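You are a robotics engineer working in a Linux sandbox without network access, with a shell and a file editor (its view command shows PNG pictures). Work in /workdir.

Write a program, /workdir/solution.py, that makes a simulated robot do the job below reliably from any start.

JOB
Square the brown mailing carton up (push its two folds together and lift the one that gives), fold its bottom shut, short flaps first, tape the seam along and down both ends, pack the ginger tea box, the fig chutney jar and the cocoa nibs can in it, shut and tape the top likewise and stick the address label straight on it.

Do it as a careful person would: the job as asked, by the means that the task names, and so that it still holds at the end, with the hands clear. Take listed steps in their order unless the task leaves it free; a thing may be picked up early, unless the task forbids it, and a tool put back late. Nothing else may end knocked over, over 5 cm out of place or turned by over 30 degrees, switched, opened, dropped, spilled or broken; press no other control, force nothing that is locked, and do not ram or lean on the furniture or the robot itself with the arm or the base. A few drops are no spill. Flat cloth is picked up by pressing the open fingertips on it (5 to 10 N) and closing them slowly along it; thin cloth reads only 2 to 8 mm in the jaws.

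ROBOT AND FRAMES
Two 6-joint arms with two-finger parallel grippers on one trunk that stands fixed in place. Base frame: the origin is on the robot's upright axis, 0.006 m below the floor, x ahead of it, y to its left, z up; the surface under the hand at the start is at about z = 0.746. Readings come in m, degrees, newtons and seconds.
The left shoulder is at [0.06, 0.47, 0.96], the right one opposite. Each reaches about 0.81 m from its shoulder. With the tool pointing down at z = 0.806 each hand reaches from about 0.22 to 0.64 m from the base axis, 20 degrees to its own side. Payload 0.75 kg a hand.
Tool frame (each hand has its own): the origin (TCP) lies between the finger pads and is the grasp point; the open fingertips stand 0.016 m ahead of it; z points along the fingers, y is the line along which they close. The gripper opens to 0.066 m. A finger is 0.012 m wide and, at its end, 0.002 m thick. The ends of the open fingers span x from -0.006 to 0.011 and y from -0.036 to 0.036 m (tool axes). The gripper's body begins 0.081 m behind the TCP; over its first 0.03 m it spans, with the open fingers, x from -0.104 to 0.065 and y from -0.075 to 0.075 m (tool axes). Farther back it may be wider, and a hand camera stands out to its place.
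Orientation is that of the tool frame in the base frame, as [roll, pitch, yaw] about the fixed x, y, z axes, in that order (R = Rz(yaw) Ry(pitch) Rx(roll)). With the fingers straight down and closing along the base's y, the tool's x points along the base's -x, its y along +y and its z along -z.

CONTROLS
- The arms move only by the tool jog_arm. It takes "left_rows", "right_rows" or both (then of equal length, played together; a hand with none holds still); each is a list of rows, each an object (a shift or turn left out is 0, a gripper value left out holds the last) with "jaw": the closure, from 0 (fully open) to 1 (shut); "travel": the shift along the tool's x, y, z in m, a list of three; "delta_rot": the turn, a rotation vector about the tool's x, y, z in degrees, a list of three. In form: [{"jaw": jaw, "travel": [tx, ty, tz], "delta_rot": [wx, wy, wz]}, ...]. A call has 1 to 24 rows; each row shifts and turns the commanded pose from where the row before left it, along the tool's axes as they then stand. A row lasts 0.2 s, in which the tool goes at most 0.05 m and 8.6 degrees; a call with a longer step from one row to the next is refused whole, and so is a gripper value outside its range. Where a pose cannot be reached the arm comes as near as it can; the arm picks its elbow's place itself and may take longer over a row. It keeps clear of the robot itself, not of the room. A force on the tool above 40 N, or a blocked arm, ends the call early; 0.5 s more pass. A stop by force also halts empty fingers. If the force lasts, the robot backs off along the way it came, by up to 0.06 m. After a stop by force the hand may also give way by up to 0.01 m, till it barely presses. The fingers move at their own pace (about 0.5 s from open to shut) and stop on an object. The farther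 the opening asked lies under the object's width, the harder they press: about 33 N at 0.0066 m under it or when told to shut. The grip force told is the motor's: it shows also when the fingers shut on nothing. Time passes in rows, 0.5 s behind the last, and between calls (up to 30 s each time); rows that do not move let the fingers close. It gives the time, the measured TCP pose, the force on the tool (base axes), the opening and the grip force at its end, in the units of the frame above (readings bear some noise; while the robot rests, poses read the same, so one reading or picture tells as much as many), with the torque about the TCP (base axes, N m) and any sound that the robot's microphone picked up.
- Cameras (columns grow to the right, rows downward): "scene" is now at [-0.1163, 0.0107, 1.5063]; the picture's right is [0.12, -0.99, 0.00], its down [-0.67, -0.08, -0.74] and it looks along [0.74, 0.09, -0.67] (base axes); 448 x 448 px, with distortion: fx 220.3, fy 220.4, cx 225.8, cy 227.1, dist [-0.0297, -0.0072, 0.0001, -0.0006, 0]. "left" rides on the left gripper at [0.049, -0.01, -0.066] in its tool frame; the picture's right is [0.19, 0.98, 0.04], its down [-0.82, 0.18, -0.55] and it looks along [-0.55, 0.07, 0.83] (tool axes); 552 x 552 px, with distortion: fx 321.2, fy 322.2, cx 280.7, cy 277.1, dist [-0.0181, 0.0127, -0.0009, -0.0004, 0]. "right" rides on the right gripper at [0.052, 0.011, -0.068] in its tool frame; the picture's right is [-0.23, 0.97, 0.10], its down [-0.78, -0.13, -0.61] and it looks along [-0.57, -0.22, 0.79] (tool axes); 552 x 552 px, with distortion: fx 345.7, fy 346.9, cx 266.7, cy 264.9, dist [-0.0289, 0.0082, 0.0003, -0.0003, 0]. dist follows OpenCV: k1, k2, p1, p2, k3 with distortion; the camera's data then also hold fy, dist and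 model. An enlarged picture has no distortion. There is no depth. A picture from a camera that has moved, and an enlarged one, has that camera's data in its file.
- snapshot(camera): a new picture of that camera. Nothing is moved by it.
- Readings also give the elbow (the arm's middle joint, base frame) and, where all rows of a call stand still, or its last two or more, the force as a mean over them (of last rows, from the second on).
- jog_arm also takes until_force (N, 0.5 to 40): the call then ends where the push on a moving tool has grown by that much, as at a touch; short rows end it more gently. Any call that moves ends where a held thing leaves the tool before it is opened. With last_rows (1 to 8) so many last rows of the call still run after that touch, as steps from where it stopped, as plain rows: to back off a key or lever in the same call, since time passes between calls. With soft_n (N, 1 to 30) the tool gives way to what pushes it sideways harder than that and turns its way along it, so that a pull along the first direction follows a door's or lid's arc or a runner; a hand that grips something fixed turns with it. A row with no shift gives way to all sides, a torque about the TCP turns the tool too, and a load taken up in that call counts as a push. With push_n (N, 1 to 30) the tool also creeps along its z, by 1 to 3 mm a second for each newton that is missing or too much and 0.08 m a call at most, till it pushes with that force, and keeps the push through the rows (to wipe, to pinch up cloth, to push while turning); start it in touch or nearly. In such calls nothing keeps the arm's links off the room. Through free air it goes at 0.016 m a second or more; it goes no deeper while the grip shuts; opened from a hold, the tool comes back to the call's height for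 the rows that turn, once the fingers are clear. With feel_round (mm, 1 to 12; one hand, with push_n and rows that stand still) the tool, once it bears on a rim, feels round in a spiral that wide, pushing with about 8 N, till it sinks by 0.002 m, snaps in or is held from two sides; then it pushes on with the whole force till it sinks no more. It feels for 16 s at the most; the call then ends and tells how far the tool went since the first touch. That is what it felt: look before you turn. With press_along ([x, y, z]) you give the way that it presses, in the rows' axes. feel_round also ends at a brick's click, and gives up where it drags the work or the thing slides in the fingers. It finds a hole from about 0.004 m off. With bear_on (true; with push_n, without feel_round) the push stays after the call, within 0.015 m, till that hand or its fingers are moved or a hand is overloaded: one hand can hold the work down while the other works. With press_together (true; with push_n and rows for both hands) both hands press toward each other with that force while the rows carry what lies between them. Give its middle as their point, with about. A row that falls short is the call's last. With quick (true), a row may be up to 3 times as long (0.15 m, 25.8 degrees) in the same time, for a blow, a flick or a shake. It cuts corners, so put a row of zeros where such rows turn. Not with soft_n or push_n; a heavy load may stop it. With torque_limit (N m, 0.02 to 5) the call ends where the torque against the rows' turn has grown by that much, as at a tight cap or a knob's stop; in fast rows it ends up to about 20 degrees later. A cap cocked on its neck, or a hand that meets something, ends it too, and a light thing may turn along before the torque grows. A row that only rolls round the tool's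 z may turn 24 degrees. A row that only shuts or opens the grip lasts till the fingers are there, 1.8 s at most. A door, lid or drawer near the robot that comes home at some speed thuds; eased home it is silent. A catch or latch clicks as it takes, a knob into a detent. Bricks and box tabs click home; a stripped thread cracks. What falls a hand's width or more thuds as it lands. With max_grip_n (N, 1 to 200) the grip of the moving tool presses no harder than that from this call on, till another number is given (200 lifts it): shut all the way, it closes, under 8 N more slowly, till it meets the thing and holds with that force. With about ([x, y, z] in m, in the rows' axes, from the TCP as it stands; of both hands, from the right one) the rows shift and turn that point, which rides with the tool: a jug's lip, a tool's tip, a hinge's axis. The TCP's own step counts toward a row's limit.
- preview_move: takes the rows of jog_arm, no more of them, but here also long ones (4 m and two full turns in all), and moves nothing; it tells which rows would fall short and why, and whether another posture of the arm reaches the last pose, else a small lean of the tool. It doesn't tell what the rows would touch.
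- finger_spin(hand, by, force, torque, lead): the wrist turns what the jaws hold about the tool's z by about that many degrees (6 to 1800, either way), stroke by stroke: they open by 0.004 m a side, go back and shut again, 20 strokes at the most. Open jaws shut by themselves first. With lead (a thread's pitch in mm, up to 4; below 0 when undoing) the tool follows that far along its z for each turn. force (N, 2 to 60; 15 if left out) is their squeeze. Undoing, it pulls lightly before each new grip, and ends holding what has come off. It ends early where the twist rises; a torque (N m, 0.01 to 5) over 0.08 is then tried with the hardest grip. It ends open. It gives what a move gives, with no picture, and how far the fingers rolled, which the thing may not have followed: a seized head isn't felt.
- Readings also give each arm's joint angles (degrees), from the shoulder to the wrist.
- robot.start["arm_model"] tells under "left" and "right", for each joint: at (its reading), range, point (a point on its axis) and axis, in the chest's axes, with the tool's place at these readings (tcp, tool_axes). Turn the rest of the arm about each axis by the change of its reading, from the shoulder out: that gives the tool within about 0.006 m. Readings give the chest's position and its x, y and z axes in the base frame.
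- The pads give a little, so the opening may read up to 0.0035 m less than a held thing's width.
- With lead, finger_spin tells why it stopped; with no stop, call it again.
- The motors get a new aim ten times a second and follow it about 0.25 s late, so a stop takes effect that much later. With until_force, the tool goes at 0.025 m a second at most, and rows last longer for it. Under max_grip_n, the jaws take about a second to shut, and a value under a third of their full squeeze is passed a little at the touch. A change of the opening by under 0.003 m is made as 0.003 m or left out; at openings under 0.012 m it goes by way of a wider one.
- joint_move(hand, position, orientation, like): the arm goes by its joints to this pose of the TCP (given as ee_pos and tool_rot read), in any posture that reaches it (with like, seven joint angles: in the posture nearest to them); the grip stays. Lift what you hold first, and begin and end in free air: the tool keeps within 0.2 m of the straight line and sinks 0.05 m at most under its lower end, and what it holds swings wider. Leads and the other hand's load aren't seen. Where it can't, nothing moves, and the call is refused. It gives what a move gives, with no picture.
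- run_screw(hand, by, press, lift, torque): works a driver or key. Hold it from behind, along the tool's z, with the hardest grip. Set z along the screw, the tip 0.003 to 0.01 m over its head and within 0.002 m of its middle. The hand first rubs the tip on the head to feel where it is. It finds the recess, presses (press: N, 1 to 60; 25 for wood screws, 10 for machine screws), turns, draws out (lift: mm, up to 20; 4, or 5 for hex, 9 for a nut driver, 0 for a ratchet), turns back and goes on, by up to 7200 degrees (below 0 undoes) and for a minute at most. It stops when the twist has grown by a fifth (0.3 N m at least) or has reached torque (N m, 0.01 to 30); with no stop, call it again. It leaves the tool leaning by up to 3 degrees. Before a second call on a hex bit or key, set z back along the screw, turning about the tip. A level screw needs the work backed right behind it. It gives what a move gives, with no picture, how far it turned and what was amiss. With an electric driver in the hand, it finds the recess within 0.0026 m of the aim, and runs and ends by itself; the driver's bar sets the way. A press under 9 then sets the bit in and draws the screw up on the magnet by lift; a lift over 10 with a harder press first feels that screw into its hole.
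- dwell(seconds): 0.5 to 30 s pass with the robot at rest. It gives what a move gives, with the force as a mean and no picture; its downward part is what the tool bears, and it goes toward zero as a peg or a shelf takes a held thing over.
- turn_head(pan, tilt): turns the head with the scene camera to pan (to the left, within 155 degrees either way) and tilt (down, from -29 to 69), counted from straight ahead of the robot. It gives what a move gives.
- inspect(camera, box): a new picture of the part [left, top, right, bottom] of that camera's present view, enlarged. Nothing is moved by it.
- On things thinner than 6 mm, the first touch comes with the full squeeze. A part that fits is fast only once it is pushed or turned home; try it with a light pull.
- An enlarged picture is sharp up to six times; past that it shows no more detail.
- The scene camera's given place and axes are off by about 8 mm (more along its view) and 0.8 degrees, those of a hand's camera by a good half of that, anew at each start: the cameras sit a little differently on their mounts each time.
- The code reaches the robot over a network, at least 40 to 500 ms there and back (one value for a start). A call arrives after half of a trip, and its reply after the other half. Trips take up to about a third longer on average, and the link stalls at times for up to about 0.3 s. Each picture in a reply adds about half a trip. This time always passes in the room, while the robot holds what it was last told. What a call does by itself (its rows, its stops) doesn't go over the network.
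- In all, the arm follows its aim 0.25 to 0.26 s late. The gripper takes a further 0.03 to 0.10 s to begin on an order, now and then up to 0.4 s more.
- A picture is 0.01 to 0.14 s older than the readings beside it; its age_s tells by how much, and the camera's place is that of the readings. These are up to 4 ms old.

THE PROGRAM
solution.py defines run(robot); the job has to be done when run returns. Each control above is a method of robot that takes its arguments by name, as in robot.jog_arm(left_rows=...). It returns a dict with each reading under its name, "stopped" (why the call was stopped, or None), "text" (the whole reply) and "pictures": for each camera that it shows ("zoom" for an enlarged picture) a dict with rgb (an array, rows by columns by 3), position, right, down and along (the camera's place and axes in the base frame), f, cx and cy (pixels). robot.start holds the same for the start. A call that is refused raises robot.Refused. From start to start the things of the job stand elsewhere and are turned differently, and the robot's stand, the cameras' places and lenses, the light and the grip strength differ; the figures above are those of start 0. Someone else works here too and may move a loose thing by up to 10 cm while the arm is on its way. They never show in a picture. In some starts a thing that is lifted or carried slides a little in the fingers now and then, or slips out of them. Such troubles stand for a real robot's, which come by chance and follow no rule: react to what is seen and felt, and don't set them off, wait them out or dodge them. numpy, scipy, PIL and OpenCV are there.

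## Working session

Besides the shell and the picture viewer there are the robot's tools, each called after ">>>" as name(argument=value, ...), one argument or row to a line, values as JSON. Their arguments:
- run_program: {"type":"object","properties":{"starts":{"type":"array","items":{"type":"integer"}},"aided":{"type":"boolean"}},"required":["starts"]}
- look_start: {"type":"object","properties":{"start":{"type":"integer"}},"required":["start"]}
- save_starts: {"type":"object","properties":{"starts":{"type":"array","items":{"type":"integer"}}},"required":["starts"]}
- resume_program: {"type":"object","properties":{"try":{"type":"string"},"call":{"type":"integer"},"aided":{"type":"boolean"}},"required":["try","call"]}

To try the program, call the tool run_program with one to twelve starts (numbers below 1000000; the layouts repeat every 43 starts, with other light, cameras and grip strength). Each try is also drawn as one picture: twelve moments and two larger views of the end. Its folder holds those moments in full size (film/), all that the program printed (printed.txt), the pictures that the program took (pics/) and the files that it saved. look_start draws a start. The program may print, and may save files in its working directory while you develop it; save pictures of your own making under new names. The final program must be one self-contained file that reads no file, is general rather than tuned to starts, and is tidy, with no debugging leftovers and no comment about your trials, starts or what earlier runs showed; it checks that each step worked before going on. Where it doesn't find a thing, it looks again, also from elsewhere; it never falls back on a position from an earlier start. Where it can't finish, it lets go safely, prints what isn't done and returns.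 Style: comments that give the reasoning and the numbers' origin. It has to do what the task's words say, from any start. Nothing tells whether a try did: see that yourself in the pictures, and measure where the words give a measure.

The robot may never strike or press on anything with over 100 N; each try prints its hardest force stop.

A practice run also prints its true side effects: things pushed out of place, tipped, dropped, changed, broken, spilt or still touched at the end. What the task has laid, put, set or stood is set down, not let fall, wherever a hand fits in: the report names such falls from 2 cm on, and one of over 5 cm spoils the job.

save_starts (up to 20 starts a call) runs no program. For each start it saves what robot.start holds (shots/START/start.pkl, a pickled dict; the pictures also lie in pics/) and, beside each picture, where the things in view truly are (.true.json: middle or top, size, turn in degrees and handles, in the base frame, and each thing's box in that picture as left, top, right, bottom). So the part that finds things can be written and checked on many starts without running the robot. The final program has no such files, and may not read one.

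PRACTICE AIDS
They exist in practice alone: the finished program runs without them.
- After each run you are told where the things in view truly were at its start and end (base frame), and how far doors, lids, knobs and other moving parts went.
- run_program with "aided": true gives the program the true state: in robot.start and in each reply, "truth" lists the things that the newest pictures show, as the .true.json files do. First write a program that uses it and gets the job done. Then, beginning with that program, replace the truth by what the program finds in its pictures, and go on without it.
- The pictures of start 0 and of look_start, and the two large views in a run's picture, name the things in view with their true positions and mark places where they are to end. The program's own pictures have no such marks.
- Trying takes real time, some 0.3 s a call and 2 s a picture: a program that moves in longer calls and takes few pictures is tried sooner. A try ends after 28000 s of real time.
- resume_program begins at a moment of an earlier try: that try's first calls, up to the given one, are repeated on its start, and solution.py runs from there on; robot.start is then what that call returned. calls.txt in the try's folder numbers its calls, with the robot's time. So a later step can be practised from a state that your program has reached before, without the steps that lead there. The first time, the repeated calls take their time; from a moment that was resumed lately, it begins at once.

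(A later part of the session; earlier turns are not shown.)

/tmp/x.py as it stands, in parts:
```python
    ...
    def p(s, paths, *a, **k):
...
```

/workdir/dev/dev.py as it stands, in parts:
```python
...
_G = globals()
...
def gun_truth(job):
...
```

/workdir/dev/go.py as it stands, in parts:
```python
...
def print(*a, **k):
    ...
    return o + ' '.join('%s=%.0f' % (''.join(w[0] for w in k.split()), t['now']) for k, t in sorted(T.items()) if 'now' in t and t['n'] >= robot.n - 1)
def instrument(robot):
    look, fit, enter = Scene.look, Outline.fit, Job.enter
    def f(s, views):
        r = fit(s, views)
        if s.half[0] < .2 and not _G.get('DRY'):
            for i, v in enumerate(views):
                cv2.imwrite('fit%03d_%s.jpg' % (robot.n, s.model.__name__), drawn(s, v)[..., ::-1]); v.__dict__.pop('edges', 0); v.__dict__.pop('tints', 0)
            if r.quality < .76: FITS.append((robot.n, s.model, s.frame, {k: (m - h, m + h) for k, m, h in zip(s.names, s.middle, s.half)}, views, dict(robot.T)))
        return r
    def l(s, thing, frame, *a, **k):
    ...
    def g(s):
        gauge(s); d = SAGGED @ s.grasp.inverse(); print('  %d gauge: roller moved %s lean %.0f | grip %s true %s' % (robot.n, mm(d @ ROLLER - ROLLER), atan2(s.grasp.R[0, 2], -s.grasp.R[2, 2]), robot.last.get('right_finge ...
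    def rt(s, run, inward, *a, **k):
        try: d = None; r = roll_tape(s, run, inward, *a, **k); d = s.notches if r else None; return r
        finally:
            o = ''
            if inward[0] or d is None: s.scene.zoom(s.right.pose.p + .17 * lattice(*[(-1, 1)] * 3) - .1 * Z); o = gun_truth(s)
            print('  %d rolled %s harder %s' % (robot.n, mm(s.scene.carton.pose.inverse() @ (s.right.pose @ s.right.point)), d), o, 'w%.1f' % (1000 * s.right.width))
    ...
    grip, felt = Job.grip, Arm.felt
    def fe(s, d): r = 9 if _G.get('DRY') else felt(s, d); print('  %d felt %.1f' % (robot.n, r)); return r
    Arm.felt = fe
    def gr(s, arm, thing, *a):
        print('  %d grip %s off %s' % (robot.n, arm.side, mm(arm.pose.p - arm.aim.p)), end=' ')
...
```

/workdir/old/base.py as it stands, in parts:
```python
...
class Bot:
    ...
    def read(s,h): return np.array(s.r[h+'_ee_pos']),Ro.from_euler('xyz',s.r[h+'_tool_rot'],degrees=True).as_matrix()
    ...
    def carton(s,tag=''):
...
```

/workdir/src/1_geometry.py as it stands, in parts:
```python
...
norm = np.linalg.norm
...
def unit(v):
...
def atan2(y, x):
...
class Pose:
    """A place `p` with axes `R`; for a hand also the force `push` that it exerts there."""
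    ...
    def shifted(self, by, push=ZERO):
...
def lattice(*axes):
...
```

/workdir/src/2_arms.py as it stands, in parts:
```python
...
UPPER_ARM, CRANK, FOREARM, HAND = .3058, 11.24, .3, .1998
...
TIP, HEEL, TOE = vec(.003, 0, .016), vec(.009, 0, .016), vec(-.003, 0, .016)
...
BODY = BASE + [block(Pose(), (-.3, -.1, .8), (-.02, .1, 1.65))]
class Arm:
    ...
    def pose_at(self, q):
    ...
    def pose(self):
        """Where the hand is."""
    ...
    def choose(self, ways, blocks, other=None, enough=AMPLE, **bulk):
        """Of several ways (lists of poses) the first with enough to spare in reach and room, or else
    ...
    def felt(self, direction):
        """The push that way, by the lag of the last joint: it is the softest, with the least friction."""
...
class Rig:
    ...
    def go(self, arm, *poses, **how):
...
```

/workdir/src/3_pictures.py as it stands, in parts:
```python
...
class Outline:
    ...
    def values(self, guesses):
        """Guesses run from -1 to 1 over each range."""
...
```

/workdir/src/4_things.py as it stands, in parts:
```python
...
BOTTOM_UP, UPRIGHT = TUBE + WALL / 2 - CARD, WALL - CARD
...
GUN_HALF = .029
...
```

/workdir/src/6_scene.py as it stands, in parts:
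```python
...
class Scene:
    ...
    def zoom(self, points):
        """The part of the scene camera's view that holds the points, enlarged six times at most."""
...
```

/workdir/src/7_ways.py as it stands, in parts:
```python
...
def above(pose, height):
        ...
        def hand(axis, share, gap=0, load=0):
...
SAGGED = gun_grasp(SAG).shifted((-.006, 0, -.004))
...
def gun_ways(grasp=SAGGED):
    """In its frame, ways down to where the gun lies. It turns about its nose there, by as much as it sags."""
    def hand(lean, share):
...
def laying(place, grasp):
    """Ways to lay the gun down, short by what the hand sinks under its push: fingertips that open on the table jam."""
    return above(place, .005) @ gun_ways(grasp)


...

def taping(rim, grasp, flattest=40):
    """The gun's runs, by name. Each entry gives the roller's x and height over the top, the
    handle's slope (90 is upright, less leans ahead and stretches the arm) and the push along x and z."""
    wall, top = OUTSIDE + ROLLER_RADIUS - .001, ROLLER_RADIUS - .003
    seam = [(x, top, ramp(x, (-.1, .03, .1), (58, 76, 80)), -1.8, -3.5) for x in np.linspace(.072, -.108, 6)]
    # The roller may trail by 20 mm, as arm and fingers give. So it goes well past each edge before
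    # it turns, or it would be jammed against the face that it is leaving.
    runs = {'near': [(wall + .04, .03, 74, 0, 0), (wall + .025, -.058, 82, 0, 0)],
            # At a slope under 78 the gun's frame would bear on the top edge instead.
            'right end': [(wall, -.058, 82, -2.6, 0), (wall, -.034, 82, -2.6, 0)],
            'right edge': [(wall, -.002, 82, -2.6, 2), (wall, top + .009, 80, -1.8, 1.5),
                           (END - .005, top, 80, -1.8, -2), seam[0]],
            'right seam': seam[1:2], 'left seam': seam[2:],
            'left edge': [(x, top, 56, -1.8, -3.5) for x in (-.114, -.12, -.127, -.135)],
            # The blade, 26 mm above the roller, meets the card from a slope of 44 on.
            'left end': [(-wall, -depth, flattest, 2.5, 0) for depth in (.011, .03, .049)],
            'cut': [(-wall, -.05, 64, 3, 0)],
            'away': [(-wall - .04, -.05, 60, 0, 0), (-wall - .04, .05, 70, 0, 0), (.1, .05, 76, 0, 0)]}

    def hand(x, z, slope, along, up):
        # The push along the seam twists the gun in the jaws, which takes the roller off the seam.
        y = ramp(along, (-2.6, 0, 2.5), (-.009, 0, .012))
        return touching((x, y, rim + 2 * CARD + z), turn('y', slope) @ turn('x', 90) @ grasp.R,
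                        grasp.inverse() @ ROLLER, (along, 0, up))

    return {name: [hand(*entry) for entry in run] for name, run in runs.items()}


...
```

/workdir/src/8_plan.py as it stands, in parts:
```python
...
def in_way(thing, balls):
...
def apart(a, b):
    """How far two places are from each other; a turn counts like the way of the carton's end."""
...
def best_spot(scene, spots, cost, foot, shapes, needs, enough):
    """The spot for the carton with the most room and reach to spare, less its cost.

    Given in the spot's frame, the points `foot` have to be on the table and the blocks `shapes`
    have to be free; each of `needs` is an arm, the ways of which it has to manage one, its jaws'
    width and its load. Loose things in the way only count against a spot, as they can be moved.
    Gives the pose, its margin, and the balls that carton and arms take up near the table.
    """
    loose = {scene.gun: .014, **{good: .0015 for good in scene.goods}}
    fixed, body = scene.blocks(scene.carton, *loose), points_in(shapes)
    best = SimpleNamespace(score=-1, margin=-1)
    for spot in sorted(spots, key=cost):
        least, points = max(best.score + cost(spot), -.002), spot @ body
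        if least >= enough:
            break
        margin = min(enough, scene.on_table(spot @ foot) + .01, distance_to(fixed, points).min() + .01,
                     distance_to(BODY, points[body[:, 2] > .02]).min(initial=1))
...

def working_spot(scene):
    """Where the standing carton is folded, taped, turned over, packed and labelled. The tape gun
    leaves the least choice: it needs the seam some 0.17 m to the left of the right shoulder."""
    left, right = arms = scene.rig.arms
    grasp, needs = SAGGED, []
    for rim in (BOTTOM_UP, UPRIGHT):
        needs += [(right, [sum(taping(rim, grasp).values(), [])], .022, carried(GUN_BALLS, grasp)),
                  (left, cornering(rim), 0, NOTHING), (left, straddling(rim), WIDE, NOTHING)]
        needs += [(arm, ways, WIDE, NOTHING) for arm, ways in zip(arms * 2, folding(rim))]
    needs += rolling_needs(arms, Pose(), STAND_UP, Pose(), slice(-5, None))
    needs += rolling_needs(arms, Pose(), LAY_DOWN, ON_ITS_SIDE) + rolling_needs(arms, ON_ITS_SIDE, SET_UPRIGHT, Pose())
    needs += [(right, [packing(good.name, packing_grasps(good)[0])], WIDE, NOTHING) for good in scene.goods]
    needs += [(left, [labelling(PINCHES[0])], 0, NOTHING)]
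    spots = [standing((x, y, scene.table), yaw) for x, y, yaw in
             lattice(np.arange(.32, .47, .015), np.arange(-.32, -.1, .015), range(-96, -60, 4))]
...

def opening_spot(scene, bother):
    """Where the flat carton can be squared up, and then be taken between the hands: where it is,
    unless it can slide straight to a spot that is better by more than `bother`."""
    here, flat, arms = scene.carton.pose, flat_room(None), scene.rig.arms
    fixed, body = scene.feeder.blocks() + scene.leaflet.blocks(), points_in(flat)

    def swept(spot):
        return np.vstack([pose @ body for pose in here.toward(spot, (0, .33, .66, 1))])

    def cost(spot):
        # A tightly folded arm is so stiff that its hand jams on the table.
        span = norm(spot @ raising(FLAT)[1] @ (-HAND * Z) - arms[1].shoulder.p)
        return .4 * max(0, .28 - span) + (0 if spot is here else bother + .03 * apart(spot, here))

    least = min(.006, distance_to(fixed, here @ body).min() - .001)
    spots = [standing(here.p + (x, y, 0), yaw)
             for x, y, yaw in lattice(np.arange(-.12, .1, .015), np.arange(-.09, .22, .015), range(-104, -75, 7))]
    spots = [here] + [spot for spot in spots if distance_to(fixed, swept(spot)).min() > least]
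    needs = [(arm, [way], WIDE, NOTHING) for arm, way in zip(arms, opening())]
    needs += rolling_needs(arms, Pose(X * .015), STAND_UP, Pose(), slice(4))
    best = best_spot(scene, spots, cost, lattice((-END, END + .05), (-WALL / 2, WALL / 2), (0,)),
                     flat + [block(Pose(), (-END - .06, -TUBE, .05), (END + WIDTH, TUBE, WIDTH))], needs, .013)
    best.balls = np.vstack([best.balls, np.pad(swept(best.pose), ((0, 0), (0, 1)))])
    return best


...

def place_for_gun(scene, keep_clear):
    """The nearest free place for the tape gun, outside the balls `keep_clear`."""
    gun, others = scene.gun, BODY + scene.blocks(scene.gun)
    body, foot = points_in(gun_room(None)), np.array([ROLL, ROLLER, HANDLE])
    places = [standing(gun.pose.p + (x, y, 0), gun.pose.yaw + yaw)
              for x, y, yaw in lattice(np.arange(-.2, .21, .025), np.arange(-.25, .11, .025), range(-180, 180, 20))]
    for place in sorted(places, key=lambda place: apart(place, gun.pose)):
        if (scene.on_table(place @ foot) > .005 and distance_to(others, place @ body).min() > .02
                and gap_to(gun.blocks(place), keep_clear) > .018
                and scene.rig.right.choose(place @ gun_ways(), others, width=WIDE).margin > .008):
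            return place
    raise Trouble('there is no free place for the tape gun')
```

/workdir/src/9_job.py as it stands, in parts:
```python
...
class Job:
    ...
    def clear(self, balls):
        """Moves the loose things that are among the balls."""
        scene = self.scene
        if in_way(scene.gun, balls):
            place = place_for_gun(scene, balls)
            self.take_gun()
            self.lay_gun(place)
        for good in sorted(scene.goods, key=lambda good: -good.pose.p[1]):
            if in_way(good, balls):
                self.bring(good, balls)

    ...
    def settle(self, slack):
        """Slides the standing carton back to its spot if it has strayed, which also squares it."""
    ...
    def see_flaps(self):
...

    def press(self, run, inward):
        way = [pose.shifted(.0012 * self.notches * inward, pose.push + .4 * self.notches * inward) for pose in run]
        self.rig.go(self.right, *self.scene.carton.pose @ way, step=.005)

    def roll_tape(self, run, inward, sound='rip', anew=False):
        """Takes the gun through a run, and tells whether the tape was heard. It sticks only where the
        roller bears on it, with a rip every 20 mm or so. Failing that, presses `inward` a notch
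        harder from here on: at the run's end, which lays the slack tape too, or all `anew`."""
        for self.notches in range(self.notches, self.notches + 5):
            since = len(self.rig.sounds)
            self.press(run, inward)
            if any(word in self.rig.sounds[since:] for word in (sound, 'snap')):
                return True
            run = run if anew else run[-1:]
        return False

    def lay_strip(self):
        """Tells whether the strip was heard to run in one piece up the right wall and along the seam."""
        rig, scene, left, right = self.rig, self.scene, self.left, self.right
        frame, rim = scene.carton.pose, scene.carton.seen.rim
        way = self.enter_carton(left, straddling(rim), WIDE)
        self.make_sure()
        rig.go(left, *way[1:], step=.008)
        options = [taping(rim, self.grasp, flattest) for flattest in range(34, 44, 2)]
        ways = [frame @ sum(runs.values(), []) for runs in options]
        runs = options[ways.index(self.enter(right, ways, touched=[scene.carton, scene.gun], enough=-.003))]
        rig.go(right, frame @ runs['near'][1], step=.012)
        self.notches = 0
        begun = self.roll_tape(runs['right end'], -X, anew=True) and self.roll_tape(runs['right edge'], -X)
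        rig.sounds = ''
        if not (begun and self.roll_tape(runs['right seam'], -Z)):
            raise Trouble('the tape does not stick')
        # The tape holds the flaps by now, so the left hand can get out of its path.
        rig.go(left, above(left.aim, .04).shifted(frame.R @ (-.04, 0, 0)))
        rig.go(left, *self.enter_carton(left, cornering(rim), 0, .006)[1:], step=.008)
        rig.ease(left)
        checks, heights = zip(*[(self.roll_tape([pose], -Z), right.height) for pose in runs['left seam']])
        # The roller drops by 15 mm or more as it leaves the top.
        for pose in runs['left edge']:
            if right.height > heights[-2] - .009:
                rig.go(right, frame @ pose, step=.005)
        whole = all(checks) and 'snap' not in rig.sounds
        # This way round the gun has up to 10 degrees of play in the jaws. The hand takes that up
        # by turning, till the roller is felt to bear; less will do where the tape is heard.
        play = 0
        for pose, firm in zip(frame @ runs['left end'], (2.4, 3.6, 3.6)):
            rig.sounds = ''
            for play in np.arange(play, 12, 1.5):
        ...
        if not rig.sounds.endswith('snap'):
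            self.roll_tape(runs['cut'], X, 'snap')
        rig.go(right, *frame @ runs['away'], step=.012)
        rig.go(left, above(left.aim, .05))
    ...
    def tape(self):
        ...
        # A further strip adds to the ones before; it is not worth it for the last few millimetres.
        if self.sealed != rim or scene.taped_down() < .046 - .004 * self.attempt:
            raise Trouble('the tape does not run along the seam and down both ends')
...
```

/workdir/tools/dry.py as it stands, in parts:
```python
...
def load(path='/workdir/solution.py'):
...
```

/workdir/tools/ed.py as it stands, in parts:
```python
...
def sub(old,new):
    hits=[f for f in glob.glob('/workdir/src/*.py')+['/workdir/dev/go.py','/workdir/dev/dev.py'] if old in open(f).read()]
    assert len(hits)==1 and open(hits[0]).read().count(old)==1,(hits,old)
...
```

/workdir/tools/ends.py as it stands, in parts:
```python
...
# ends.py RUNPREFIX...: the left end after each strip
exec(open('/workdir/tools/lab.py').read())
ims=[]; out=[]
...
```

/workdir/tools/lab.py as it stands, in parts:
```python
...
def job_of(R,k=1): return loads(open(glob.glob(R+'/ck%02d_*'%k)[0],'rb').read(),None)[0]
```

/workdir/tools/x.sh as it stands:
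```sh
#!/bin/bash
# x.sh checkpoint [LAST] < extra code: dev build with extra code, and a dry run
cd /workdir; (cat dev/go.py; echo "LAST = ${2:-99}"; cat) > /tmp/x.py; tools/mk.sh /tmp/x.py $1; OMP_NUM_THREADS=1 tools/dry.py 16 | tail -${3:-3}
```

```bash
cd /workdir && python3 - <<'E'
import glob,re
for R in sorted(glob.glob('runs/10[6-9]_*')+glob.glob('runs/11[01]_*')):
    try: L=open(R+'/log.txt').read().split('\n')
    except: continue
    o=None
    for l in L:
        if l.startswith('== '): st=l.split()[1]
        if 'gauge:' in l:
            o=[]; snd=''; g=re.sub(' +',' ',l.split('grip ')[1][:2]+' s'+l.split('side')[1].split('roller')[0].strip()+' hy'+l.split('h[')[1].split(']')[0].split()[1])
        elif o is None: continue
        elif 'heard' in l: snd+=l.split('heard:')[1].replace('rip','r').replace('snap','S').replace(', ','').strip()
        elif ' rolled ' in l:
            n=l.split('harder ')[1].split()[0].replace('None','X'); y=l.split('[')[1].split(']')[0].split()[1]
            e=''
            if 'side' in l: e=' s%s y%s'%(l.split('side')[1].split()[0],l.split('roller [')[1].split()[1])
            o.append('%s%s r%s%s'%(snd,n,y,e)); snd=''
            if len(o)==3 or n=='X': print(R[-3:],st.rjust(2),g.ljust(11),'|',' | '.join(x.ljust(20) for x in o)); o=None
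E
```

```text
137  4 30 s-2 hy-2 | r0 r-3 s0 y-10       | rrr0 r1 s2 y-3       | r0 r1               
137  4 30 s-2 hy-2 | r0 r-3 s-1 y-13      | rr0 r1 s-0 y-9       | r0 r0               
130  4 25 s-1 hy3  | r1 r-3 s1 y-4        | rrr1 r-1 s1 y-3      | r1 r-1              
130  4 25 s-2 hy4  | r1 r-2 s1 y-9        | rrr1 r2 s0 y-8       | rr1 r2              
130 11 26 s-2 hy5  | rSr1 r-8 s2 y-7      | rr1 r-1 s1 y-7       | rr1 r-1             
131  4 32 s-2 hy0  | r0 r-3 s-0 y1        | rrr0 r4 s1 y8        | r0 r4               
134  4 29 s-3 hy0  | r1 r-3 s2 y8         | rr1 r-2 s4 y15       | r1 r0               
136  4 26 s-1 hy2  | r0 r-3 s2 y3         | rrr0 r3 s4 y10       | r0 r3               
138  4 25 s-1 hy1  | r2 r-2 s2 y1         | rr2 r4 s4 y10        | r2 r3               
138 11 25 s-4 hy1  | rSrSr2 r-3 s1 y0     | rrr2 r4 s1 y-1       | r2 r5               
139  4 27 s-1 hy-1 | r0 r-2 s-1 y-5       | rrr0 r2 s1 y1        | r0 r2               
139 11 27 s-3 hy-2 | r0 r-6 s0 y-4        | Srr0 r1 s2 y6        | r0 r2               
144  4 32 s-2 hy4  | r0 r-5 s-1 y-8       | rr0 r-1 s0 y0        | r0 r1               
144 11 32 s-2 hy4  | rSr0 r-6 s2 y3       | rrr0 r4 s4 y14       | r0 r4               
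146  4 32 s-2 hy4  | r0 r-3 s1 y2         | rrr0 r0 s3 y12       | r0 r0               
146 11 32 s-2 hy4  | r0 r-6 s1 y-2        | rrr0 r-1 s5 y11      | r0 r-1              
172  4 27 s1 hy2   | r0 r-3 s2 y2         | rrr0 r2 s3 y8        | r0 r1               
172  4 27 s1 hy3   | r0 r-4 s0 y-2        | rrr0 r-1 s3 y5       | r0 r0               
172 11 27 s0 hy2   | rSr0 r-7 s-0 y-6     | rrr0 r-1 s2 y2       | r0 r-2              
175  4 32 s-2 hy4  | r0 r-5 s-1 y0        | rrr0 r0 s2 y9        | r0 r-2              
175 11 32 s-2 hy5  | rSr0 r-4 s-1 y1      | rrr0 r0 s-0 y6       | r0 r3               
176  4 23 s-1 hy-1 | r2 r0 s2 y8          | Srr2 r4 s5 y18       | r2 r4               
176 11 22 s0 hy-1  | rSrSr3 r0 s2 y7      | rrr3 r6 s3 y12       | r3 r5               
176 11 22 s-2 hy1  | r1 r-3 s2 y7         | Srr1 r2 s3 y13       | rr1 r2              
177  4 32 s-1 hy0  | r0 r-4 s-1 y-7       | rrr0 r-1 s-0 y-3     | r0 r-2              
177 11 32 s-5 hy0  | r0 r-6 s-2 y-9       | rrr0 r1 s-0 y0       | r0 r1               
178  4 24 s2 hy3   | X r0 s8 y35         
179  4 31 s-1 hy4  | r0 r-1 s-1 y0        | rrr0 r1 s1 y5        | r0 r0               
179 11 32 s-3 hy4  | rSr0 r-4 s0 y0       | rrr0 r4 s2 y10       | r0 r4               
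180  4 29 s-1 hy-1 | X r1 s-6 y-26       
180  4 28 s-1 hy-1 | r0 r-3 s-1 y-11      | rr0 r1 s-0 y-8       | r0 r1               
180 11 29 s-2 hy-1 | r0 r-3 s2 y-4        | Srrr0 r4 s4 y9       | r0 r4               
183  4 26 s-0 hy4  | r2 r-5 s1 y-5        | rrr2 r2 s-1 y-9      | r2 r3               
183  4 26 s1 hy4   | r0 r-3 s1 y-3        | rrrr0 r2 s3 y5       | r0 r1               
183 11 25 s1 hy4   | rSr0 r-5 s0 y-5      | rrr0 r1 s2 y2        | r0 r1               
189  4 32 s-1 hy3  | r0 r-6 s1 y0         | rrr0 r2 s3 y7        | r0 r-1              
189 11 32 s0 hy3   | rSr0 r-7 s1 y0       | rrr0 r2 s3 y10       | r0 r3               
173  4 24 s-5 hy6  | r0 r-7 s0 y-10       | rrr0 r-1 s2 y-3      | r0 r-2              
173 11 23 s-2 hy4  | rSr1 r-8 s1 y-8      | rrr1 r-1 s1 y-4      | rr1 r-1             
181  4 28 s-3 hy1  | rr1 r-1 s0 y-3       | rrr1 r1 s3 y7        | r1 r2               
181 11 28 s-2 hy2  | r0 r-4 s-0 y-5       | Srrr0 r2 s3 y7       | r0 r3               
182  4 21 s-3 hy1  | rr2 r-2 s1 y-4       | rrr2 r3 s4 y8        | rr2 r3              
182 11 20 s-5 hy2  | rSr0 r-7 s2 y-1      | rrr0 r-1 s1 y-2      | r0 r1               
184  4 32 s-2 hy3  | r0 r-3 s0 y-10       | rrr0 r1 s-0 y-8      | r0 r1               
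184 11 32 s-1 hy3  | rSr0 r-5 s-0 y-13    | rrr0 r3 s-0 y-11     | r0 r2               
185  4 32 s-3 hy-1 | r1 r-2 s2 y10        | rrr1 r0 s3 y11       | r1 r1               
185  4 32 s-2 hy-1 | r0 r-3 s1 y7         | rrr0 r-1 s3 y13      | r0 r-1              
185 11 32 s-1 hy-1 | rSr0 r-4 s-0 y4      | rr0 r3 s2 y12        | r0 r3               
186  4 28 s-1 hy3  | r2 r-2 s-2 y-12      | rrr2 r3 s1 y0        | r2 r1               
186 11 28 s-4 hy2  | r0 r-5 s0 y-5        | Srrr0 r2 s0 y-1      | r0 r3               
187  4 32 s-1 hy3  | r0 r-1 s1 y5         | rrr0 r4 s2 y11       | r0 r3               
187 11 32 s-3 hy3  | rSr0 r-6 s1 y3       | rr0 r-1 s2 y10       | r0 r2               
188  4 29 s-0 hy0  | r0 r-7 s1 y-1        | rrr0 r0 s3 y7        | r0 r0               
188 11 29 s-2 hy0  | rSr0 r-8 s2 y1       | r0 r0 s7 y20         | X r5 s7 y22         
188 11 30 s-2 hy0  | rSr0 r-6 s3 y5       | X r5 s8 y26         
188 11 29 s-3 hy0  | rSr0 r-8 s3 y4       | r0 r0 s9 y26         | r0 r2               
190  4 16 s0 hy1   | rr4 r1 s1 y4         | rrr4 r3 s3 y10       | X r8 s2 y7          
190  4 16 s0 hy1   | rr4 r1 s1 y4         | rrr4 r5 s3 y11       | X r9 s1 y6          
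190  4 16 s-1 hy2  | r3 r0 s2 y5          | rrr3 r4 s5 y16       | r3 r3               
190 11 19 s-1 hy1  | r2 r-1 s2 y9         | X r8 s6 y26         
190 11 16 s-0 hy1  | r2 r-3 s2 y6         | Srr2 r3 s4 y14       | r2 r3               
```

```bash
cd /workdir && cat > /tmp/a.py <<'E'
exec(open('/workdir/tools/lab.py').read())
import inspect
src=open('/workdir/src/8_plan.py').read()
R=sys.argv[1]; out=R[-3:]
for b in ('.014','.006','.004'):
    job=job_of(R,1); sc=job.scene; G=dict(globals()); exec(src.replace('scene.gun: .014','scene.gun: '+b),G)
    try:
        w=G['working_spot'](sc); o=G['opening_spot'](sc,.005); balls=np.vstack([w.balls,o.balls]); mv=in_way(sc.gun,balls); p=''
        if mv:
            try: p='%.2f'%apart(G['place_for_gun'](sc,balls),sc.gun.pose)
            except Trouble: p='NONE'
        sp=max(norm(q@(-HAND*Z)-job.right.shoulder.p) for q in w.pose@sum(taping(BOTTOM_UP,SAGGED).values(),[]))
        out+=' | %.3f %.3f %.0f m%.0f sp%.0f o%.0f %s%s'%(*w.pose.p[:2],w.pose.yaw,1000*w.margin,1000*sp,1000*o.margin,'W'*int(in_way(sc.gun,w.balls)),p.ljust(5))
    except Trouble as e: out+=' | '+str(e)
print(out)
E
nproc; ls -d runs/110_* runs/111_* | OMP_NUM_THREADS=1 xargs -P 4 -n1 python3 /tmp/a.py | sort
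```

```text
2
172 | 0.395 -0.200 -72 m4 sp584 o13 W0.12  | 0.395 -0.200 -72 m4 sp584 o13 W0.12  | 0.395 -0.200 -72 m4 sp584 o13 W0.12 
173 | 0.350 -0.215 -76 m6 sp581 o13 0.06  | 0.350 -0.215 -76 m6 sp581 o13 0.06  | 0.350 -0.215 -76 m6 sp581 o13 0.06 
174 | 0.350 -0.215 -76 m9 sp583 o13       | 0.350 -0.215 -76 m9 sp583 o13       | 0.350 -0.215 -76 m9 sp583 o13      
175 | 0.350 -0.215 -76 m9 sp584 o13 W0.11  | 0.350 -0.215 -76 m9 sp584 o12 W0.15  | 0.350 -0.215 -76 m9 sp584 o12 W0.15 
176 | 0.395 -0.200 -72 m4 sp584 o13       | 0.395 -0.200 -72 m4 sp584 o13       | 0.395 -0.200 -72 m4 sp584 o13      
177 | 0.350 -0.230 -76 m4 sp567 o13 0.06  | 0.350 -0.230 -76 m4 sp567 o13 0.06  | 0.350 -0.230 -76 m4 sp567 o13 0.06 
178 | 0.365 -0.170 -68 m4 sp587 o13       | 0.365 -0.170 -68 m4 sp587 o13       | 0.365 -0.170 -68 m4 sp587 o13      
179 | 0.350 -0.215 -76 m9 sp580 o13       | 0.350 -0.215 -76 m9 sp580 o13       | 0.350 -0.215 -76 m9 sp580 o13      
180 | 0.365 -0.215 -76 m9 sp584 o13       | 0.365 -0.215 -76 m9 sp584 o13       | 0.365 -0.215 -76 m9 sp584 o13      
181 | 0.365 -0.215 -76 m7 sp583 o13       | 0.365 -0.215 -76 m7 sp583 o13       | 0.365 -0.215 -76 m7 sp583 o13      
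182 | 0.350 -0.215 -76 m9 sp583 o13       | 0.350 -0.215 -76 m9 sp583 o13       | 0.350 -0.215 -76 m9 sp583 o13      
183 | 0.380 -0.200 -72 m6 sp579 o13 0.13  | 0.380 -0.200 -72 m6 sp579 o13 0.13  | 0.380 -0.200 -72 m6 sp579 o13 0.13 
184 | 0.350 -0.215 -76 m10 sp577 o12       | 0.350 -0.215 -76 m10 sp577 o12       | 0.350 -0.215 -76 m10 sp577 o12      
185 | 0.350 -0.215 -76 m9 sp586 o13       | 0.350 -0.215 -76 m9 sp586 o13       | 0.350 -0.215 -76 m9 sp586 o13 0.08 
186 | 0.365 -0.215 -76 m7 sp583 o13       | 0.365 -0.215 -76 m7 sp583 o13       | 0.365 -0.215 -76 m7 sp583 o11 0.10 
187 | 0.350 -0.215 -76 m10 sp584 o13       | 0.350 -0.215 -76 m10 sp584 o13       | 0.350 -0.215 -76 m10 sp584 o13      
188 | 0.365 -0.215 -76 m10 sp580 o13       | 0.365 -0.215 -76 m10 sp580 o13       | 0.365 -0.215 -76 m10 sp580 o13      
189 | 0.365 -0.200 -72 m6 sp580 o11 W0.25  | 0.365 -0.200 -72 m6 sp580 o11 W0.25  | 0.365 -0.200 -72 m6 sp580 o11 W0.25 
190 | 0.380 -0.200 -72 m6 sp579 o12 W0.07  | 0.380 -0.200 -72 m6 sp579 o13 W0.18  | 0.380 -0.200 -72 m6 sp579 o13 W0.18 
191 | 0.320 -0.215 -80 m2 sp593 o13 0.03  | 0.350 -0.215 -76 m10 sp581 o13 W0.06  | 0.350 -0.215 -76 m10 sp581 o13 W0.14 
```

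```bash
cd /workdir && cat > /tmp/a.py <<'E'
exec(open('/workdir/tools/lab.py').read())
rows=[]
for R in sorted(glob.glob('runs/11[01]_*')):
    job=job_of(R,1); r=job.right; LOGS=pickle.load(open(R+'/log.pkl','rb')); lean=None
    for l in open(R+'/log.txt'):
        if 'grip right' in l and 'width' in l and float(l.split()[-1])<26:
            n=int(l.split()[0]); e=[x for x in LOGS if x[0]<=n and x[1]=='right'][-1]; P=r.pose_at(e[6]+r.offset); lean=round(atan2(P.R[2,0],-P.R[2,2])); off=l.split('[')[1].split(']')[0]
        if 'gauge:' in l and lean is not None: rows.append((lean,R[-3:],off,l.split('moved')[1].split('true')[0])); lean=None
for x in sorted(rows): 
    if abs(x[0])!=30: print(*x)
print(len(rows))
E
python3 /tmp/a.py
```

```text
-15 182  0  1 -1  [ 1  0 -2] lean 37 | grip 21.3 
-15 182  0  2 -1  [-28   0 -95] lean 56 | grip 21.3 
-15 182 -1  6 -2  [2 0 6] lean 36 | grip 20.3 
-15 185  0  1 -1  [ 2  0 -2] lean 38 | grip 32.0 
-15 185 -1  1  2  [  2   0 -11] lean 39 | grip 32.6 
-15 185 -1 -2 -2  [1 0 2] lean 36 | grip 32.3 
-15 189 -1 -2  2  [-2  0 -4] lean 37 | grip 32.6 
-15 189 2 0 3  [-2  0 -8] lean 37 | grip 32.7 
-15 190  0  0 -1  [ 0  0 -4] lean 37 | grip 16.1 
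-15 190  1  0 -1  [ 0  0 -8] lean 38 | grip 16.7 
-15 190 -1 -2  1  [  2   0 -11] lean 39 | grip 19.7 
-15 190 -1 -2 -1  [  2   0 -10] lean 39 | grip 16.7 
0 173  0  1 -2  [-1  0 20] lean 33 | grip 24.1 
0 173 -1  0 -2  [-2  0 21] lean 33 | grip 24.1 
0 173 0 1 1  [-1  0  7] lean 35 | grip 23.4 
0 176  0 -2  1  [ 1  0 -5] lean 38 | grip 23.1 
0 176 -1  0 -1  [1 0 2] lean 37 | grip 22.9 
0 176 -2 -1  0  [ 2  0 -7] lean 38 | grip 22.8 
0 187 1 0 1  [ 0  0 -8] lean 38 | grip 32.5 
10 179 -1 -2  0  [ 3  0 -5] lean 38 | grip 32.2 
10 191 -1 -1  2  [ 2  0 -8] lean 38 | grip 27.4 
10 191 -2 -1  0  [ 3  0 -9] lean 39 | grip 27.5 
20 179 -1  0  1  [ 12   0 -10] lean 39 | grip 31.8 
20 183 3 1 2  [ 5  0 -8] lean 37 | grip 25.3 
20 191  1 -1  6  [ 11   0 -16] lean 40 | grip 27.8 
20 191 -2 -2  5  [  7   0 -13] lean 39 | grip 27.5 
20 191 1 0 4  [ 11   0 -13] lean 39 | grip 28.1 
65
```

```bash
cd /workdir && grep -n -B14 -A12 "TROUBLE" runs/111_start173/log.txt | grep -v "true tilt\|Trying" | cut -c1-190; grep -n -B10 -A8 "TROUBLE" runs/111_start184/log.txt | grep -v "true tilt\|Trying" | cut -c1-190
```

```text
20-  spot (0.350 -0.215 -76) 0.006 ['gin', 'fig'] 4s
21-  spot (0.395 -0.226 -76) 0.013 ['gin', 'fig'] 1s
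22-   TXT 68 right hand out of reach, approached as far as the arm can: row 18 (row 18: the arm can't take that pose from this posture; short by 0.01 m and 3.0 degrees)
23-  71 look tape_gun(hand) q0.81 (0.369 -0.640 -58) moved [0 1]  err [12  4] 1 
24-  72 grip right off [ 0  0 -1] width 21.8
25-  79 gauge: roller moved [-12   0   5] lean 35 | grip 24.1 true h[8 5 9] slope 111 side -8 roller [143 -57 190] wall [-29  -5]
26-  85 look tape_gun(hand) q0.76 (0.353 -0.634 -44) moved [10  6]  err [10  4] 1 
27-  88 look tea_box(hand) q0.97 (0.299 0.019 -71) moved [-4  0] length=0.0887 width=0.0453 height=0.064 err [3 6] 1 [0.09, 0.046, 0.063]
28-  90 look tea_box(hand) q0.97 (0.299 0.019 -71) moved [0 0] length=0.0885 width=0.045 height=0.0638 err [3 6] 1 [0.09, 0.046, 0.063]
29-  91 grip left off [-3  3 -1] width 44.9
30-  99 look tea_box(hand) q0.94 (0.341 0.226 69) moved [1 6] length=0.0904 width=0.0458 height=0.0624 err [-1  7] 1 [0.09, 0.046, 0.063]
31-  103 look jar(hand) q0.95 (0.395 -0.045 -90) moved [ 0 -1] width=0.0532 height=0.0651 err [2 6] 0 [0.052, 0.052, 0.066]
32-  105 look jar(hand) q0.89 (0.395 -0.045 -90) moved [0 0] width=0.0522 height=0.0661 err [2 6] 0 [0.052, 0.052, 0.066]
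33-  106 grip right off [ 1 -1 -1] width 65.9
34:TROUBLE n=108 square_up make_room clear bring pick grip: the jaws did not close on the fig chutney jar
36-  116 look flat_carton q0.84 (0.410 -0.271 -90) moved [0 0] 
38-  spot (0.395 -0.226 -76) 0.013 ['fig'] 1s
39-  118 look tape_gun(hand) q0.77 (0.353 -0.634 -44) moved [0 1]  err [10  4] 1 
40-  119 grip right off [ 0  1 -2] width 20.3
41-  125 gauge: roller moved [-1  0 20] lean 33 | grip 24.1 true h[4 6 6] slope 110 side -11 roller [147 -69 185] wall [-30  -5]
42-  131 look tape_gun(hand) q0.75 (0.353 -0.688 -46) moved [ 0 -4]  err [12  2] 1 
43-  135 look jar(hand) q0.14 (0.406 -0.050 -90) moved [11 -5] width=0.054 height=0.064 err [113  13] 0 [0.052, 0.052, 0.066]
44-  136 look jar q0.93 (0.296 -0.057 -90) moved [-99 -12] width=0.0527 height=0.0661 err [3 6] 0 [0.052, 0.052, 0.066]
45-  137 look jar q0.96 (0.296 -0.058 -90) moved [0 0] width=0.0528 height=0.066 err [3 5] 0 [0.052, 0.052, 0.066]
46-  139 look jar(hand) q0.93 (0.297 -0.058 -90) moved [1 0] width=0.0525 height=0.066 err [4 5] 0 [0.052, 0.052, 0.066]
22-  71 look can(hand) q0.97 (0.399 0.040 -90) moved [0 0] width=0.0528 height=0.0671 err [6 4] 0 [0.051, 0.051, 0.068]
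23-  73 look can(hand) q0.93 (0.396 0.040 -90) moved [-3 -1] width=0.0501 height=0.072 err [3 4] 0 [0.051, 0.051, 0.068]
24-  74 grip right off [ 2 -4  0] width 49.8
25-  81 look can(hand) q0.95 (0.559 -0.223 27) moved [-1 -3] width=0.0531 height=0.067 err [9 5] -0 [0.051, 0.051, 0.068]
26-  84 look tea_box(hand) q0.94 (0.264 -0.044 -101) moved [-2  0] length=0.0848 width=0.0477 height=0.0604 err [8 3] -1 [0.084, 0.047, 0.062]
27-  86 look tea_box(hand) q0.45 (0.249 -0.028 -97) moved [-14  16] length=0.0934 width=0.0499 height=0.064 err [ 1 70] 4 [0.084, 0.047, 0.062]
28-  88 look tea_box(hand) q0.41 (0.262 -0.064 -105) moved [ -2 -20] length=0.0782 width=0.0488 height=0.0592 err [14 34] -4 [0.084, 0.047, 0.062]
29-  89 look tea_box q0.95 (0.258 -0.094 -100) moved [ -5 -50] length=0.0838 width=0.047 height=0.056 err [10  4] 1 [0.084, 0.047, 0.062]
30-  90 look tea_box q0.98 (0.258 -0.094 -101) moved [0 0] length=0.084 width=0.0474 height=0.056 err [10  4] 0 [0.084, 0.047, 0.062]
31-  90 enter left -0.008 #2 [-74.  53.  38.  12.  91.  25.] ['pick', 'hover']
32:TROUBLE n=90 square_up make_room clear bring pick hover enter: the left hand has no room or no reach for its way
34-  97 look flat_carton q0.86 (0.368 -0.315 -117) moved [0 0] 
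36-  spot (0.338 -0.225 -90) 0.013 ['gin', 'fig'] 1s
37-  100 look tea_box(hand) q1.00 (0.256 -0.094 -101) moved [-2  1] length=0.0828 width=0.0473 height=0.0628 err [8 4] 0 [0.084, 0.047, 0.062]
38-  102 look tea_box(hand) q0.97 (0.255 -0.098 -101) moved [ 0 -4] length=0.0864 width=0.0495 height=0.0581 err [7 0] 0 [0.084, 0.047, 0.062]
39-  103 grip left off [-2  0  0] width 47.9
40-  111 look tea_box(hand) q0.99 (0.419 0.083 59) moved [-1  3] length=0.0817 width=0.0471 height=0.0636 err [7 5] 1 [0.084, 0.047, 0.062]
```

```bash
cd /workdir && grep -n -B6 -A10 "Trying again, as a move" runs/111_start173/log.txt | grep -v "true tilt" | cut -c1-190; n=$(grep -B6 "Trying again, as a move" runs/111_start173/log.txt | grep -o "^  [0-9]*" | tail -1); tools/lb.py 111_start173 $((n-2)) $((n+14)) r
```

```text
98-   TXT 236 heard: rip
99-  236 felt 2.1
100-   TXT 237 heard: snap
101-  238 rolled [-120    9  135] harder 0 h[ 5 11 -2] slope 70 side -3 roller [-133   -5  122] wall [-108   -8] w20.7
102-  244 gauge: roller moved [ 2  0 23] lean 33 | grip 23.5 true h[3 8 5] slope 114 side -3 roller [188 -55 184] wall [-108   -9]
103-   TXT 248 stopped in row 1 (right hand): the force on the tool passed its limit at 46 N (the readings are from after the stop); the commanded pose is now the measured one
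104:Trying again, as a move was stopped: stopped in row 1 (right hand): the force on the tool passed its limit at 46 N (the readings are from after the stop); the commanded pose is now the m
105-  262 look tape_gun q0.81 (0.350 -0.692 -47) moved [-3 -6]  err [11  3] 1 
106-  264 look taped_carton q0.76 (0.350 -0.209 -74) moved [-3  2] skew=89.1
108-  265 taped down 0.060
109-== 5 lay the carton down n=265 t=670
110-  270 look taped_carton q0.75 (0.351 -0.213 -74) moved [ 1 -3] skew=89.1
112-  276 look lying_carton q0.73 (0.324 -0.219 -76) moved [-2  2] skew=89.1
114-== 6 set it upright n=276 t=698
4 r [-43 -19 105   0  93 -43] [ 260 -650 1067] off [1 4 0] P [0 0 0] F [ 0  0 -8]
```

```bash
cd /workdir && tools/lb.py 111_start173 244 262 r; sed -n 245,250p runs/111_start173/calls.txt; python3 - <<'E'
exec(open('/workdir/tools/lab.py').read())
# offsets and forces at the moment of laying the gun, and after opening
for R in sorted(glob.glob('runs/11[01]_*')):
    job=job_of(R,1); r=job.right; L=[x for x in pickle.load(open(R+'/log.pkl','rb')) if x[1]=='right']; o=R[-3:]
    for a,b in zip(L,L[1:]):
        if a[7]>3 and abs(a[5][2]+4.4)<.01 and abs(b[5][2]+4.4)<.01:
            z=lambda e,q: (r.pose_at(q+r.offset)@TIP)[2]-job.scene.table
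            o+=' | aim%.0f is%.0f>%.0f F%.0f>%.0f'%(1000*z(a,a[6]),1000*z(a,a[3]),1000*z(b,b[3]),norm(a[8]),norm(b[8]))
    print(o)
E
```

```text
246 r [-38  -1 128  -4  43  11] [ 321 -677  868] off [ 1 -4  0] P [0 0 0] F [ 2 -2  1]
247 r [-37  17 138  -9  16  18] [ 307 -663  744] off [-2 -2  1] P [ 0  0 -4] F [ 1  0 21]
248 r [-39  17 138  -9  16  17] [ 298 -670  746] off [0 0 0] P [0 0 0] F [0 0 1]
249 r [-38   4 138  -6  28  13] [ 295 -667  805] off [ 7 -4  7] P [0 0 0] F [-3  0 -8]
250 r [-38  -1 136  -5  34  13] [ 294 -666  833] off [ 8 -3  7] P [0 0 0] F [-1  2 -8]
251 r [-38  -6 135  -5  40  12] [ 293 -664  861] off [ 7 -3  6] P [0 0 0] F [ 0  2 -7]
252 r [-38 -10 132  -5  46  12] [ 292 -663  889] off [ 7 -3  7] P [0 0 0] F [-1  0 -8]
257 r [-38  -1 128  -4  43  12] [ 321 -677  868] off [ 4 -2  3] P [0 0 0] F [-7  6  0]
258 r [-37  17 138  -9  16  18] [ 307 -663  744] off [-1  1  1] P [ 0  0 -4] F [ 0  0 20]
259 r [-36  17 138  -9  16  19] [ 307 -663  744] off [4 6 1] P [ 0  0 -4] F [ 7  8 17]
260 r [-38  -1 128  -4  44  11] [ 321 -677  868] off [0 1 0] P [0 0 0] F [ 0  2 -8]
261 r [-43 -18 106  -2  95 -41] [ 247 -650 1064] off [ 1  1 -1] P [0 0 0] F [ 2  1 -7]
245 631.4 s jog_arm
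246 636.5 s jog_arm
247 640.4 s jog_arm
248 641.4 s jog_arm
249 643.4 s jog_arm
250 644.7 s jog_arm
172 | aim12 is10>9 F3>4 | aim12 is11>11 F6>4 | aim11 is9>9 F5>3 | aim13 is14>13 F5>5
174
175 | aim13 is11>10 F4>5 | aim11 is9>8 F5>3 | aim12 is9>8 F5>3
176 | aim10 is10>8 F6>5 | aim12 is10>10 F4>5 | aim8 is6>5 F5>4
177 | aim15 is12>12 F4>3 | aim12 is7>8 F3>3 | aim10 is7>5 F3>1
178 | aim33 is32>31 F6>4 | aim32 is31>31 F4>4 | aim1 is5>2 F21>23 | aim32 is32>32 F5>4
179 | aim28 is29>29 F9>2 | aim17 is19>18 F11>2
180 | aim10 is7>6 F3>4 | aim10 is6>5 F3>1 | aim11 is5>4 F3>2 | aim11 is7>7 F3>4
183 | aim17 is15>15 F4>4 | aim10 is6>6 F3>2 | aim11 is7>7 F2>3 | aim10 is9>9 F4>1
189 | aim13 is10>9 F4>3 | aim12 is11>10 F6>5 | aim14 is16>15 F4>3
173 | aim4 is8>6 F18>19 | aim3 is3>3 F14>21 | aim2 is3>3 F20>20 | aim8 is6>6 F4>3
181 | aim7 is3>4 F8>18 | aim9 is6>6 F4>4
182 | aim35 is41>31 F24>4 | aim11 is9>8 F4>3 | aim10 is6>5 F6>2
184 | aim11 is9>8 F4>4 | aim13 is12>11 F4>3
185 | aim10 is6>6 F4>2 | aim11 is7>6 F5>3 | aim13 is13>13 F6>3
186 | aim8 is5>4 F14>5 | aim10 is6>6 F12>11
187 | aim12 is11>11 F5>2 | aim8 is7>6 F4>2
188 | aim12 is10>9 F3>4 | aim14 is12>11 F4>3 | aim13 is11>10 F4>4 | aim9 is6>6 F4>4
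190 | aim15 is10>8 F4>2 | aim14 is9>9 F5>4 | aim12 is7>7 F4>2 | aim10 is7>7 F6>3 | aim14 is10>9 F3>2 | aim13 is9>9 F2>4
191 | aim11 is9>8 F4>3 | aim21 is21>21 F11>2 | aim21 is19>18 F6>6 | aim22 is19>19 F4>6 | aim12 is11>10 F4>4
```

```bash
cd /workdir && cp -r src old/src_1230 && cat tools/ed.py && python3 - <<'E'
import sys; sys.path.insert(0,'tools')
from ed import *
sub('scene.gun: .014','scene.gun: .006')
sub("    return above(place, .005) @ gun_ways(grasp)\n","    return [above(place, max(.005, .009 - GUN_HALF - (way[-1] @ TIP)[2])) @ way for way in gun_ways(grasp)]\n")
sub("""    def press(self, run, inward):
        way = [pose.shifted(.0012 * self.notches * inward, pose.push + .4 * self.notches * inward) for pose in run]
        self.rig.go(self.right, *self.scene.carton.pose @ way, step=.005)

    def roll_tape(self, run, inward, sound='rip', anew=False):""","""    def roll_tape(self, run, sound='rip', anew=False):""")
sub("""Failing that, presses `inward` a notch
        harder from here on: at the run's end, which lays the slack tape too, or all `anew`.\"\"\"
""","""Failing that, presses a notch harder
        from here on: at the run's end, which lays the slack tape too, or all `anew`.\"\"\"
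        def harder(pose):
            more = self.notches * unit(pose.push)
            return pose.shifted(.0012 * more, pose.push + .4 * more)

""")
sub("            self.press(run, inward)\n","            self.rig.go(self.right, *map(harder, run), step=.005)\n")
sub("""        options = [taping(rim, self.grasp, flattest) for flattest in range(34, 44, 2)]
        ways = [frame @ sum(runs.values(), []) for runs in options]
""","""        # The tape takes only near the seam, and the gun may twist off it to either side.
        seam = frame @ Pose(Y * (0, -.007, .006)[self.attempt % 3])
        options = [taping(seam, rim, self.grasp, flattest) for flattest in range(34, 44, 2)]
        ways = [*map(joined, options)]
""")
sub("rig.go(right, frame @ runs['near'][1], step=.012)","rig.go(right, runs['near'][1], step=.012)")
sub("self.roll_tape(runs['right end'], -X, anew=True) and self.roll_tape(runs['right edge'], -X)","self.roll_tape(runs['right end'], anew=True) and self.roll_tape(runs['right edge'])")
sub("self.roll_tape(runs['right seam'], -Z)","self.roll_tape(runs['right seam'])")
sub("self.roll_tape([pose], -Z)","self.roll_tape([pose])")
sub("rig.go(right, frame @ pose, step=.005)","rig.go(right, pose, step=.005)")
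sub("zip(frame @ runs['left end'],","zip(runs['left end'],")
sub("self.roll_tape(runs['cut'], X, 'snap')","self.roll_tape(runs['cut'], 'snap')")
sub("*frame @ runs['away']","*runs['away']")
sub("""        scene = self.scene
        rim = self.see_flaps().rim
        way = scene.carton.pose @ sum(taping(rim, self.grasp).values(), [])
        self.settle(.025 if self.right.choose([way], BODY).margin > .002 else .005)
""","""        def reach(frame):
            return self.right.choose([joined(taping(frame, rim, self.grasp))], BODY).margin

        scene, attempt = self.scene, self.attempt
        rim = self.see_flaps().rim
        if attempt in (1, 2) and reach(self.work.pose) < 0:     # the gun sat farther out in the jaws than planned
            self.work.pose @= Pose(X * .008)
        self.settle(.025 if reach(scene.carton.pose) > .002 else .005)
""")
sub(".046 - .004 * self.attempt",".046 - .004 * attempt")
sub("def taping(rim, grasp, flattest=40):\n    \"\"\"The gun's runs, by name.","def taping(frame, rim, grasp, flattest=40):\n    \"\"\"The gun's runs on a carton at `frame`, by name.")
sub("    return {name: [hand(*entry) for entry in run] for name, run in runs.items()}\n","    return {name: frame @ [hand(*entry) for entry in run] for name, run in runs.items()}\n\n\ndef joined(runs):\n    return sum(runs.values(), [])\n")
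sub("[sum(taping(rim, grasp).values(), [])]","[joined(taping(Pose(), rim, grasp))]")
E
python3 - <<'E'
s=open('/workdir/dev/go.py').read()
s=s.replace("def rt(s, run, inward, *a, **k):","def rt(s, run, *a, **k):").replace("roll_tape(s, run, inward, *a, **k)","roll_tape(s, run, *a, **k)").replace("if inward[0] or d is None: s.scene.zoom","s.scene.zoom")
s=s.replace("def fe(s, d): r = 9 if _G.get('DRY') else felt(s, d); print('  %d felt %.1f' % (robot.n, r)); return r","""def fe(s, d):
        r = 9 if _G.get('DRY') else felt(s, d); j = _G['JOB']; j.scene.zoom(s.pose.p + .17 * lattice(*[(-1, 1)] * 3) - .1 * Z)
        print('      at', gun_truth(j)); print('  %d felt %.1f' % (robot.n, r)); return r""")
s=s.replace("    instrument(robot)\n    if 'before'","    instrument(robot); _G['JOB'] = job\n    if 'before'")
open('/workdir/dev/go.py','w').write(s)
E
sed -n '/^def taping/,/^def joined/p' src/7_ways.py | head -5; ls runs/111_start188/ck* runs/111_start190/ck*; echo "" | tools/x.sh runs/111_start188/ck11_*.pkl 11 4
```

```text
"""sub(old, new): replace once in whichever src/dev file holds it"""
import glob
def sub(old,new):
    hits=[f for f in glob.glob('/workdir/src/*.py')+['/workdir/dev/go.py','/workdir/dev/dev.py'] if old in open(f).read()]
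    assert len(hits)==1 and open(hits[0]).read().count(old)==1,(hits,old)
    s=open(hits[0]).read(); open(hits[0],'w').write(s.replace(old,new))
def cut(start,end,new):
    """replace from `start` up to (not including) `end`"""
    hits=[f for f in glob.glob('/workdir/src/*.py')+['/workdir/dev/go.py'] if start in open(f).read()]
    assert len(hits)==1 and open(hits[0]).read().count(start)==1,(hits,start)
    s=open(hits[0]).read(); a=s.index(start); b=s.index(end,a+len(start)) if end else len(s); open(hits[0],'w').write(s[:a]+new+s[b:])
def taping(frame, rim, grasp, flattest=40):
    """The gun's runs on a carton at `frame`, by name. Each entry gives the roller's x and height over the top, the
    handle's slope (90 is upright, less leans ahead and stretches the arm) and the push along x and z."""
    wall, top = OUTSIDE + ROLLER_RADIUS - .001, ROLLER_RADIUS - .003
    seam = [(x, top, ramp(x, (-.1, .03, .1), (58, 76, 80)), -1.8, -3.5) for x in np.linspace(.072, -.108, 6)]
runs/111_start188/ck00_54.pkl
runs/111_start188/ck01_66.pkl
runs/111_start188/ck02_116.pkl
runs/111_start188/ck03_126.pkl
runs/111_start188/ck04_149.pkl
runs/111_start188/ck05_208.pkl
runs/111_start188/ck06_219.pkl
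runs/111_start188/ck07_228.pkl
runs/111_start188/ck08_267.pkl
runs/111_start188/ck09_299.pkl
runs/111_start188/ck10_314.pkl
runs/111_start188/ck11_337.pkl
runs/111_start188/ck12_472.pkl
runs/111_start188/ck13_501.pkl
runs/111_start190/ck00_54.pkl
runs/111_start190/ck01_66.pkl
runs/111_start190/ck02_150.pkl
runs/111_start190/ck03_160.pkl
runs/111_start190/ck04_183.pkl
runs/111_start190/ck05_335.pkl
runs/111_start190/ck06_345.pkl
runs/111_start190/ck07_354.pkl
runs/111_start190/ck08_371.pkl
runs/111_start190/ck09_401.pkl
runs/111_start190/ck10_417.pkl
runs/111_start190/ck11_440.pkl
runs/111_start190/ck12_538.pkl
runs/111_start190/ck13_567.pkl
  385 enter right 0.014 #0 [ -8.   3. 141. -55.  17.  79.] ['lay_gun', 'put_down']
  393 taped down 0.020
The end
== dry 16: 56 calls, 13 pics, sim 134 s, cpu 1 s
```

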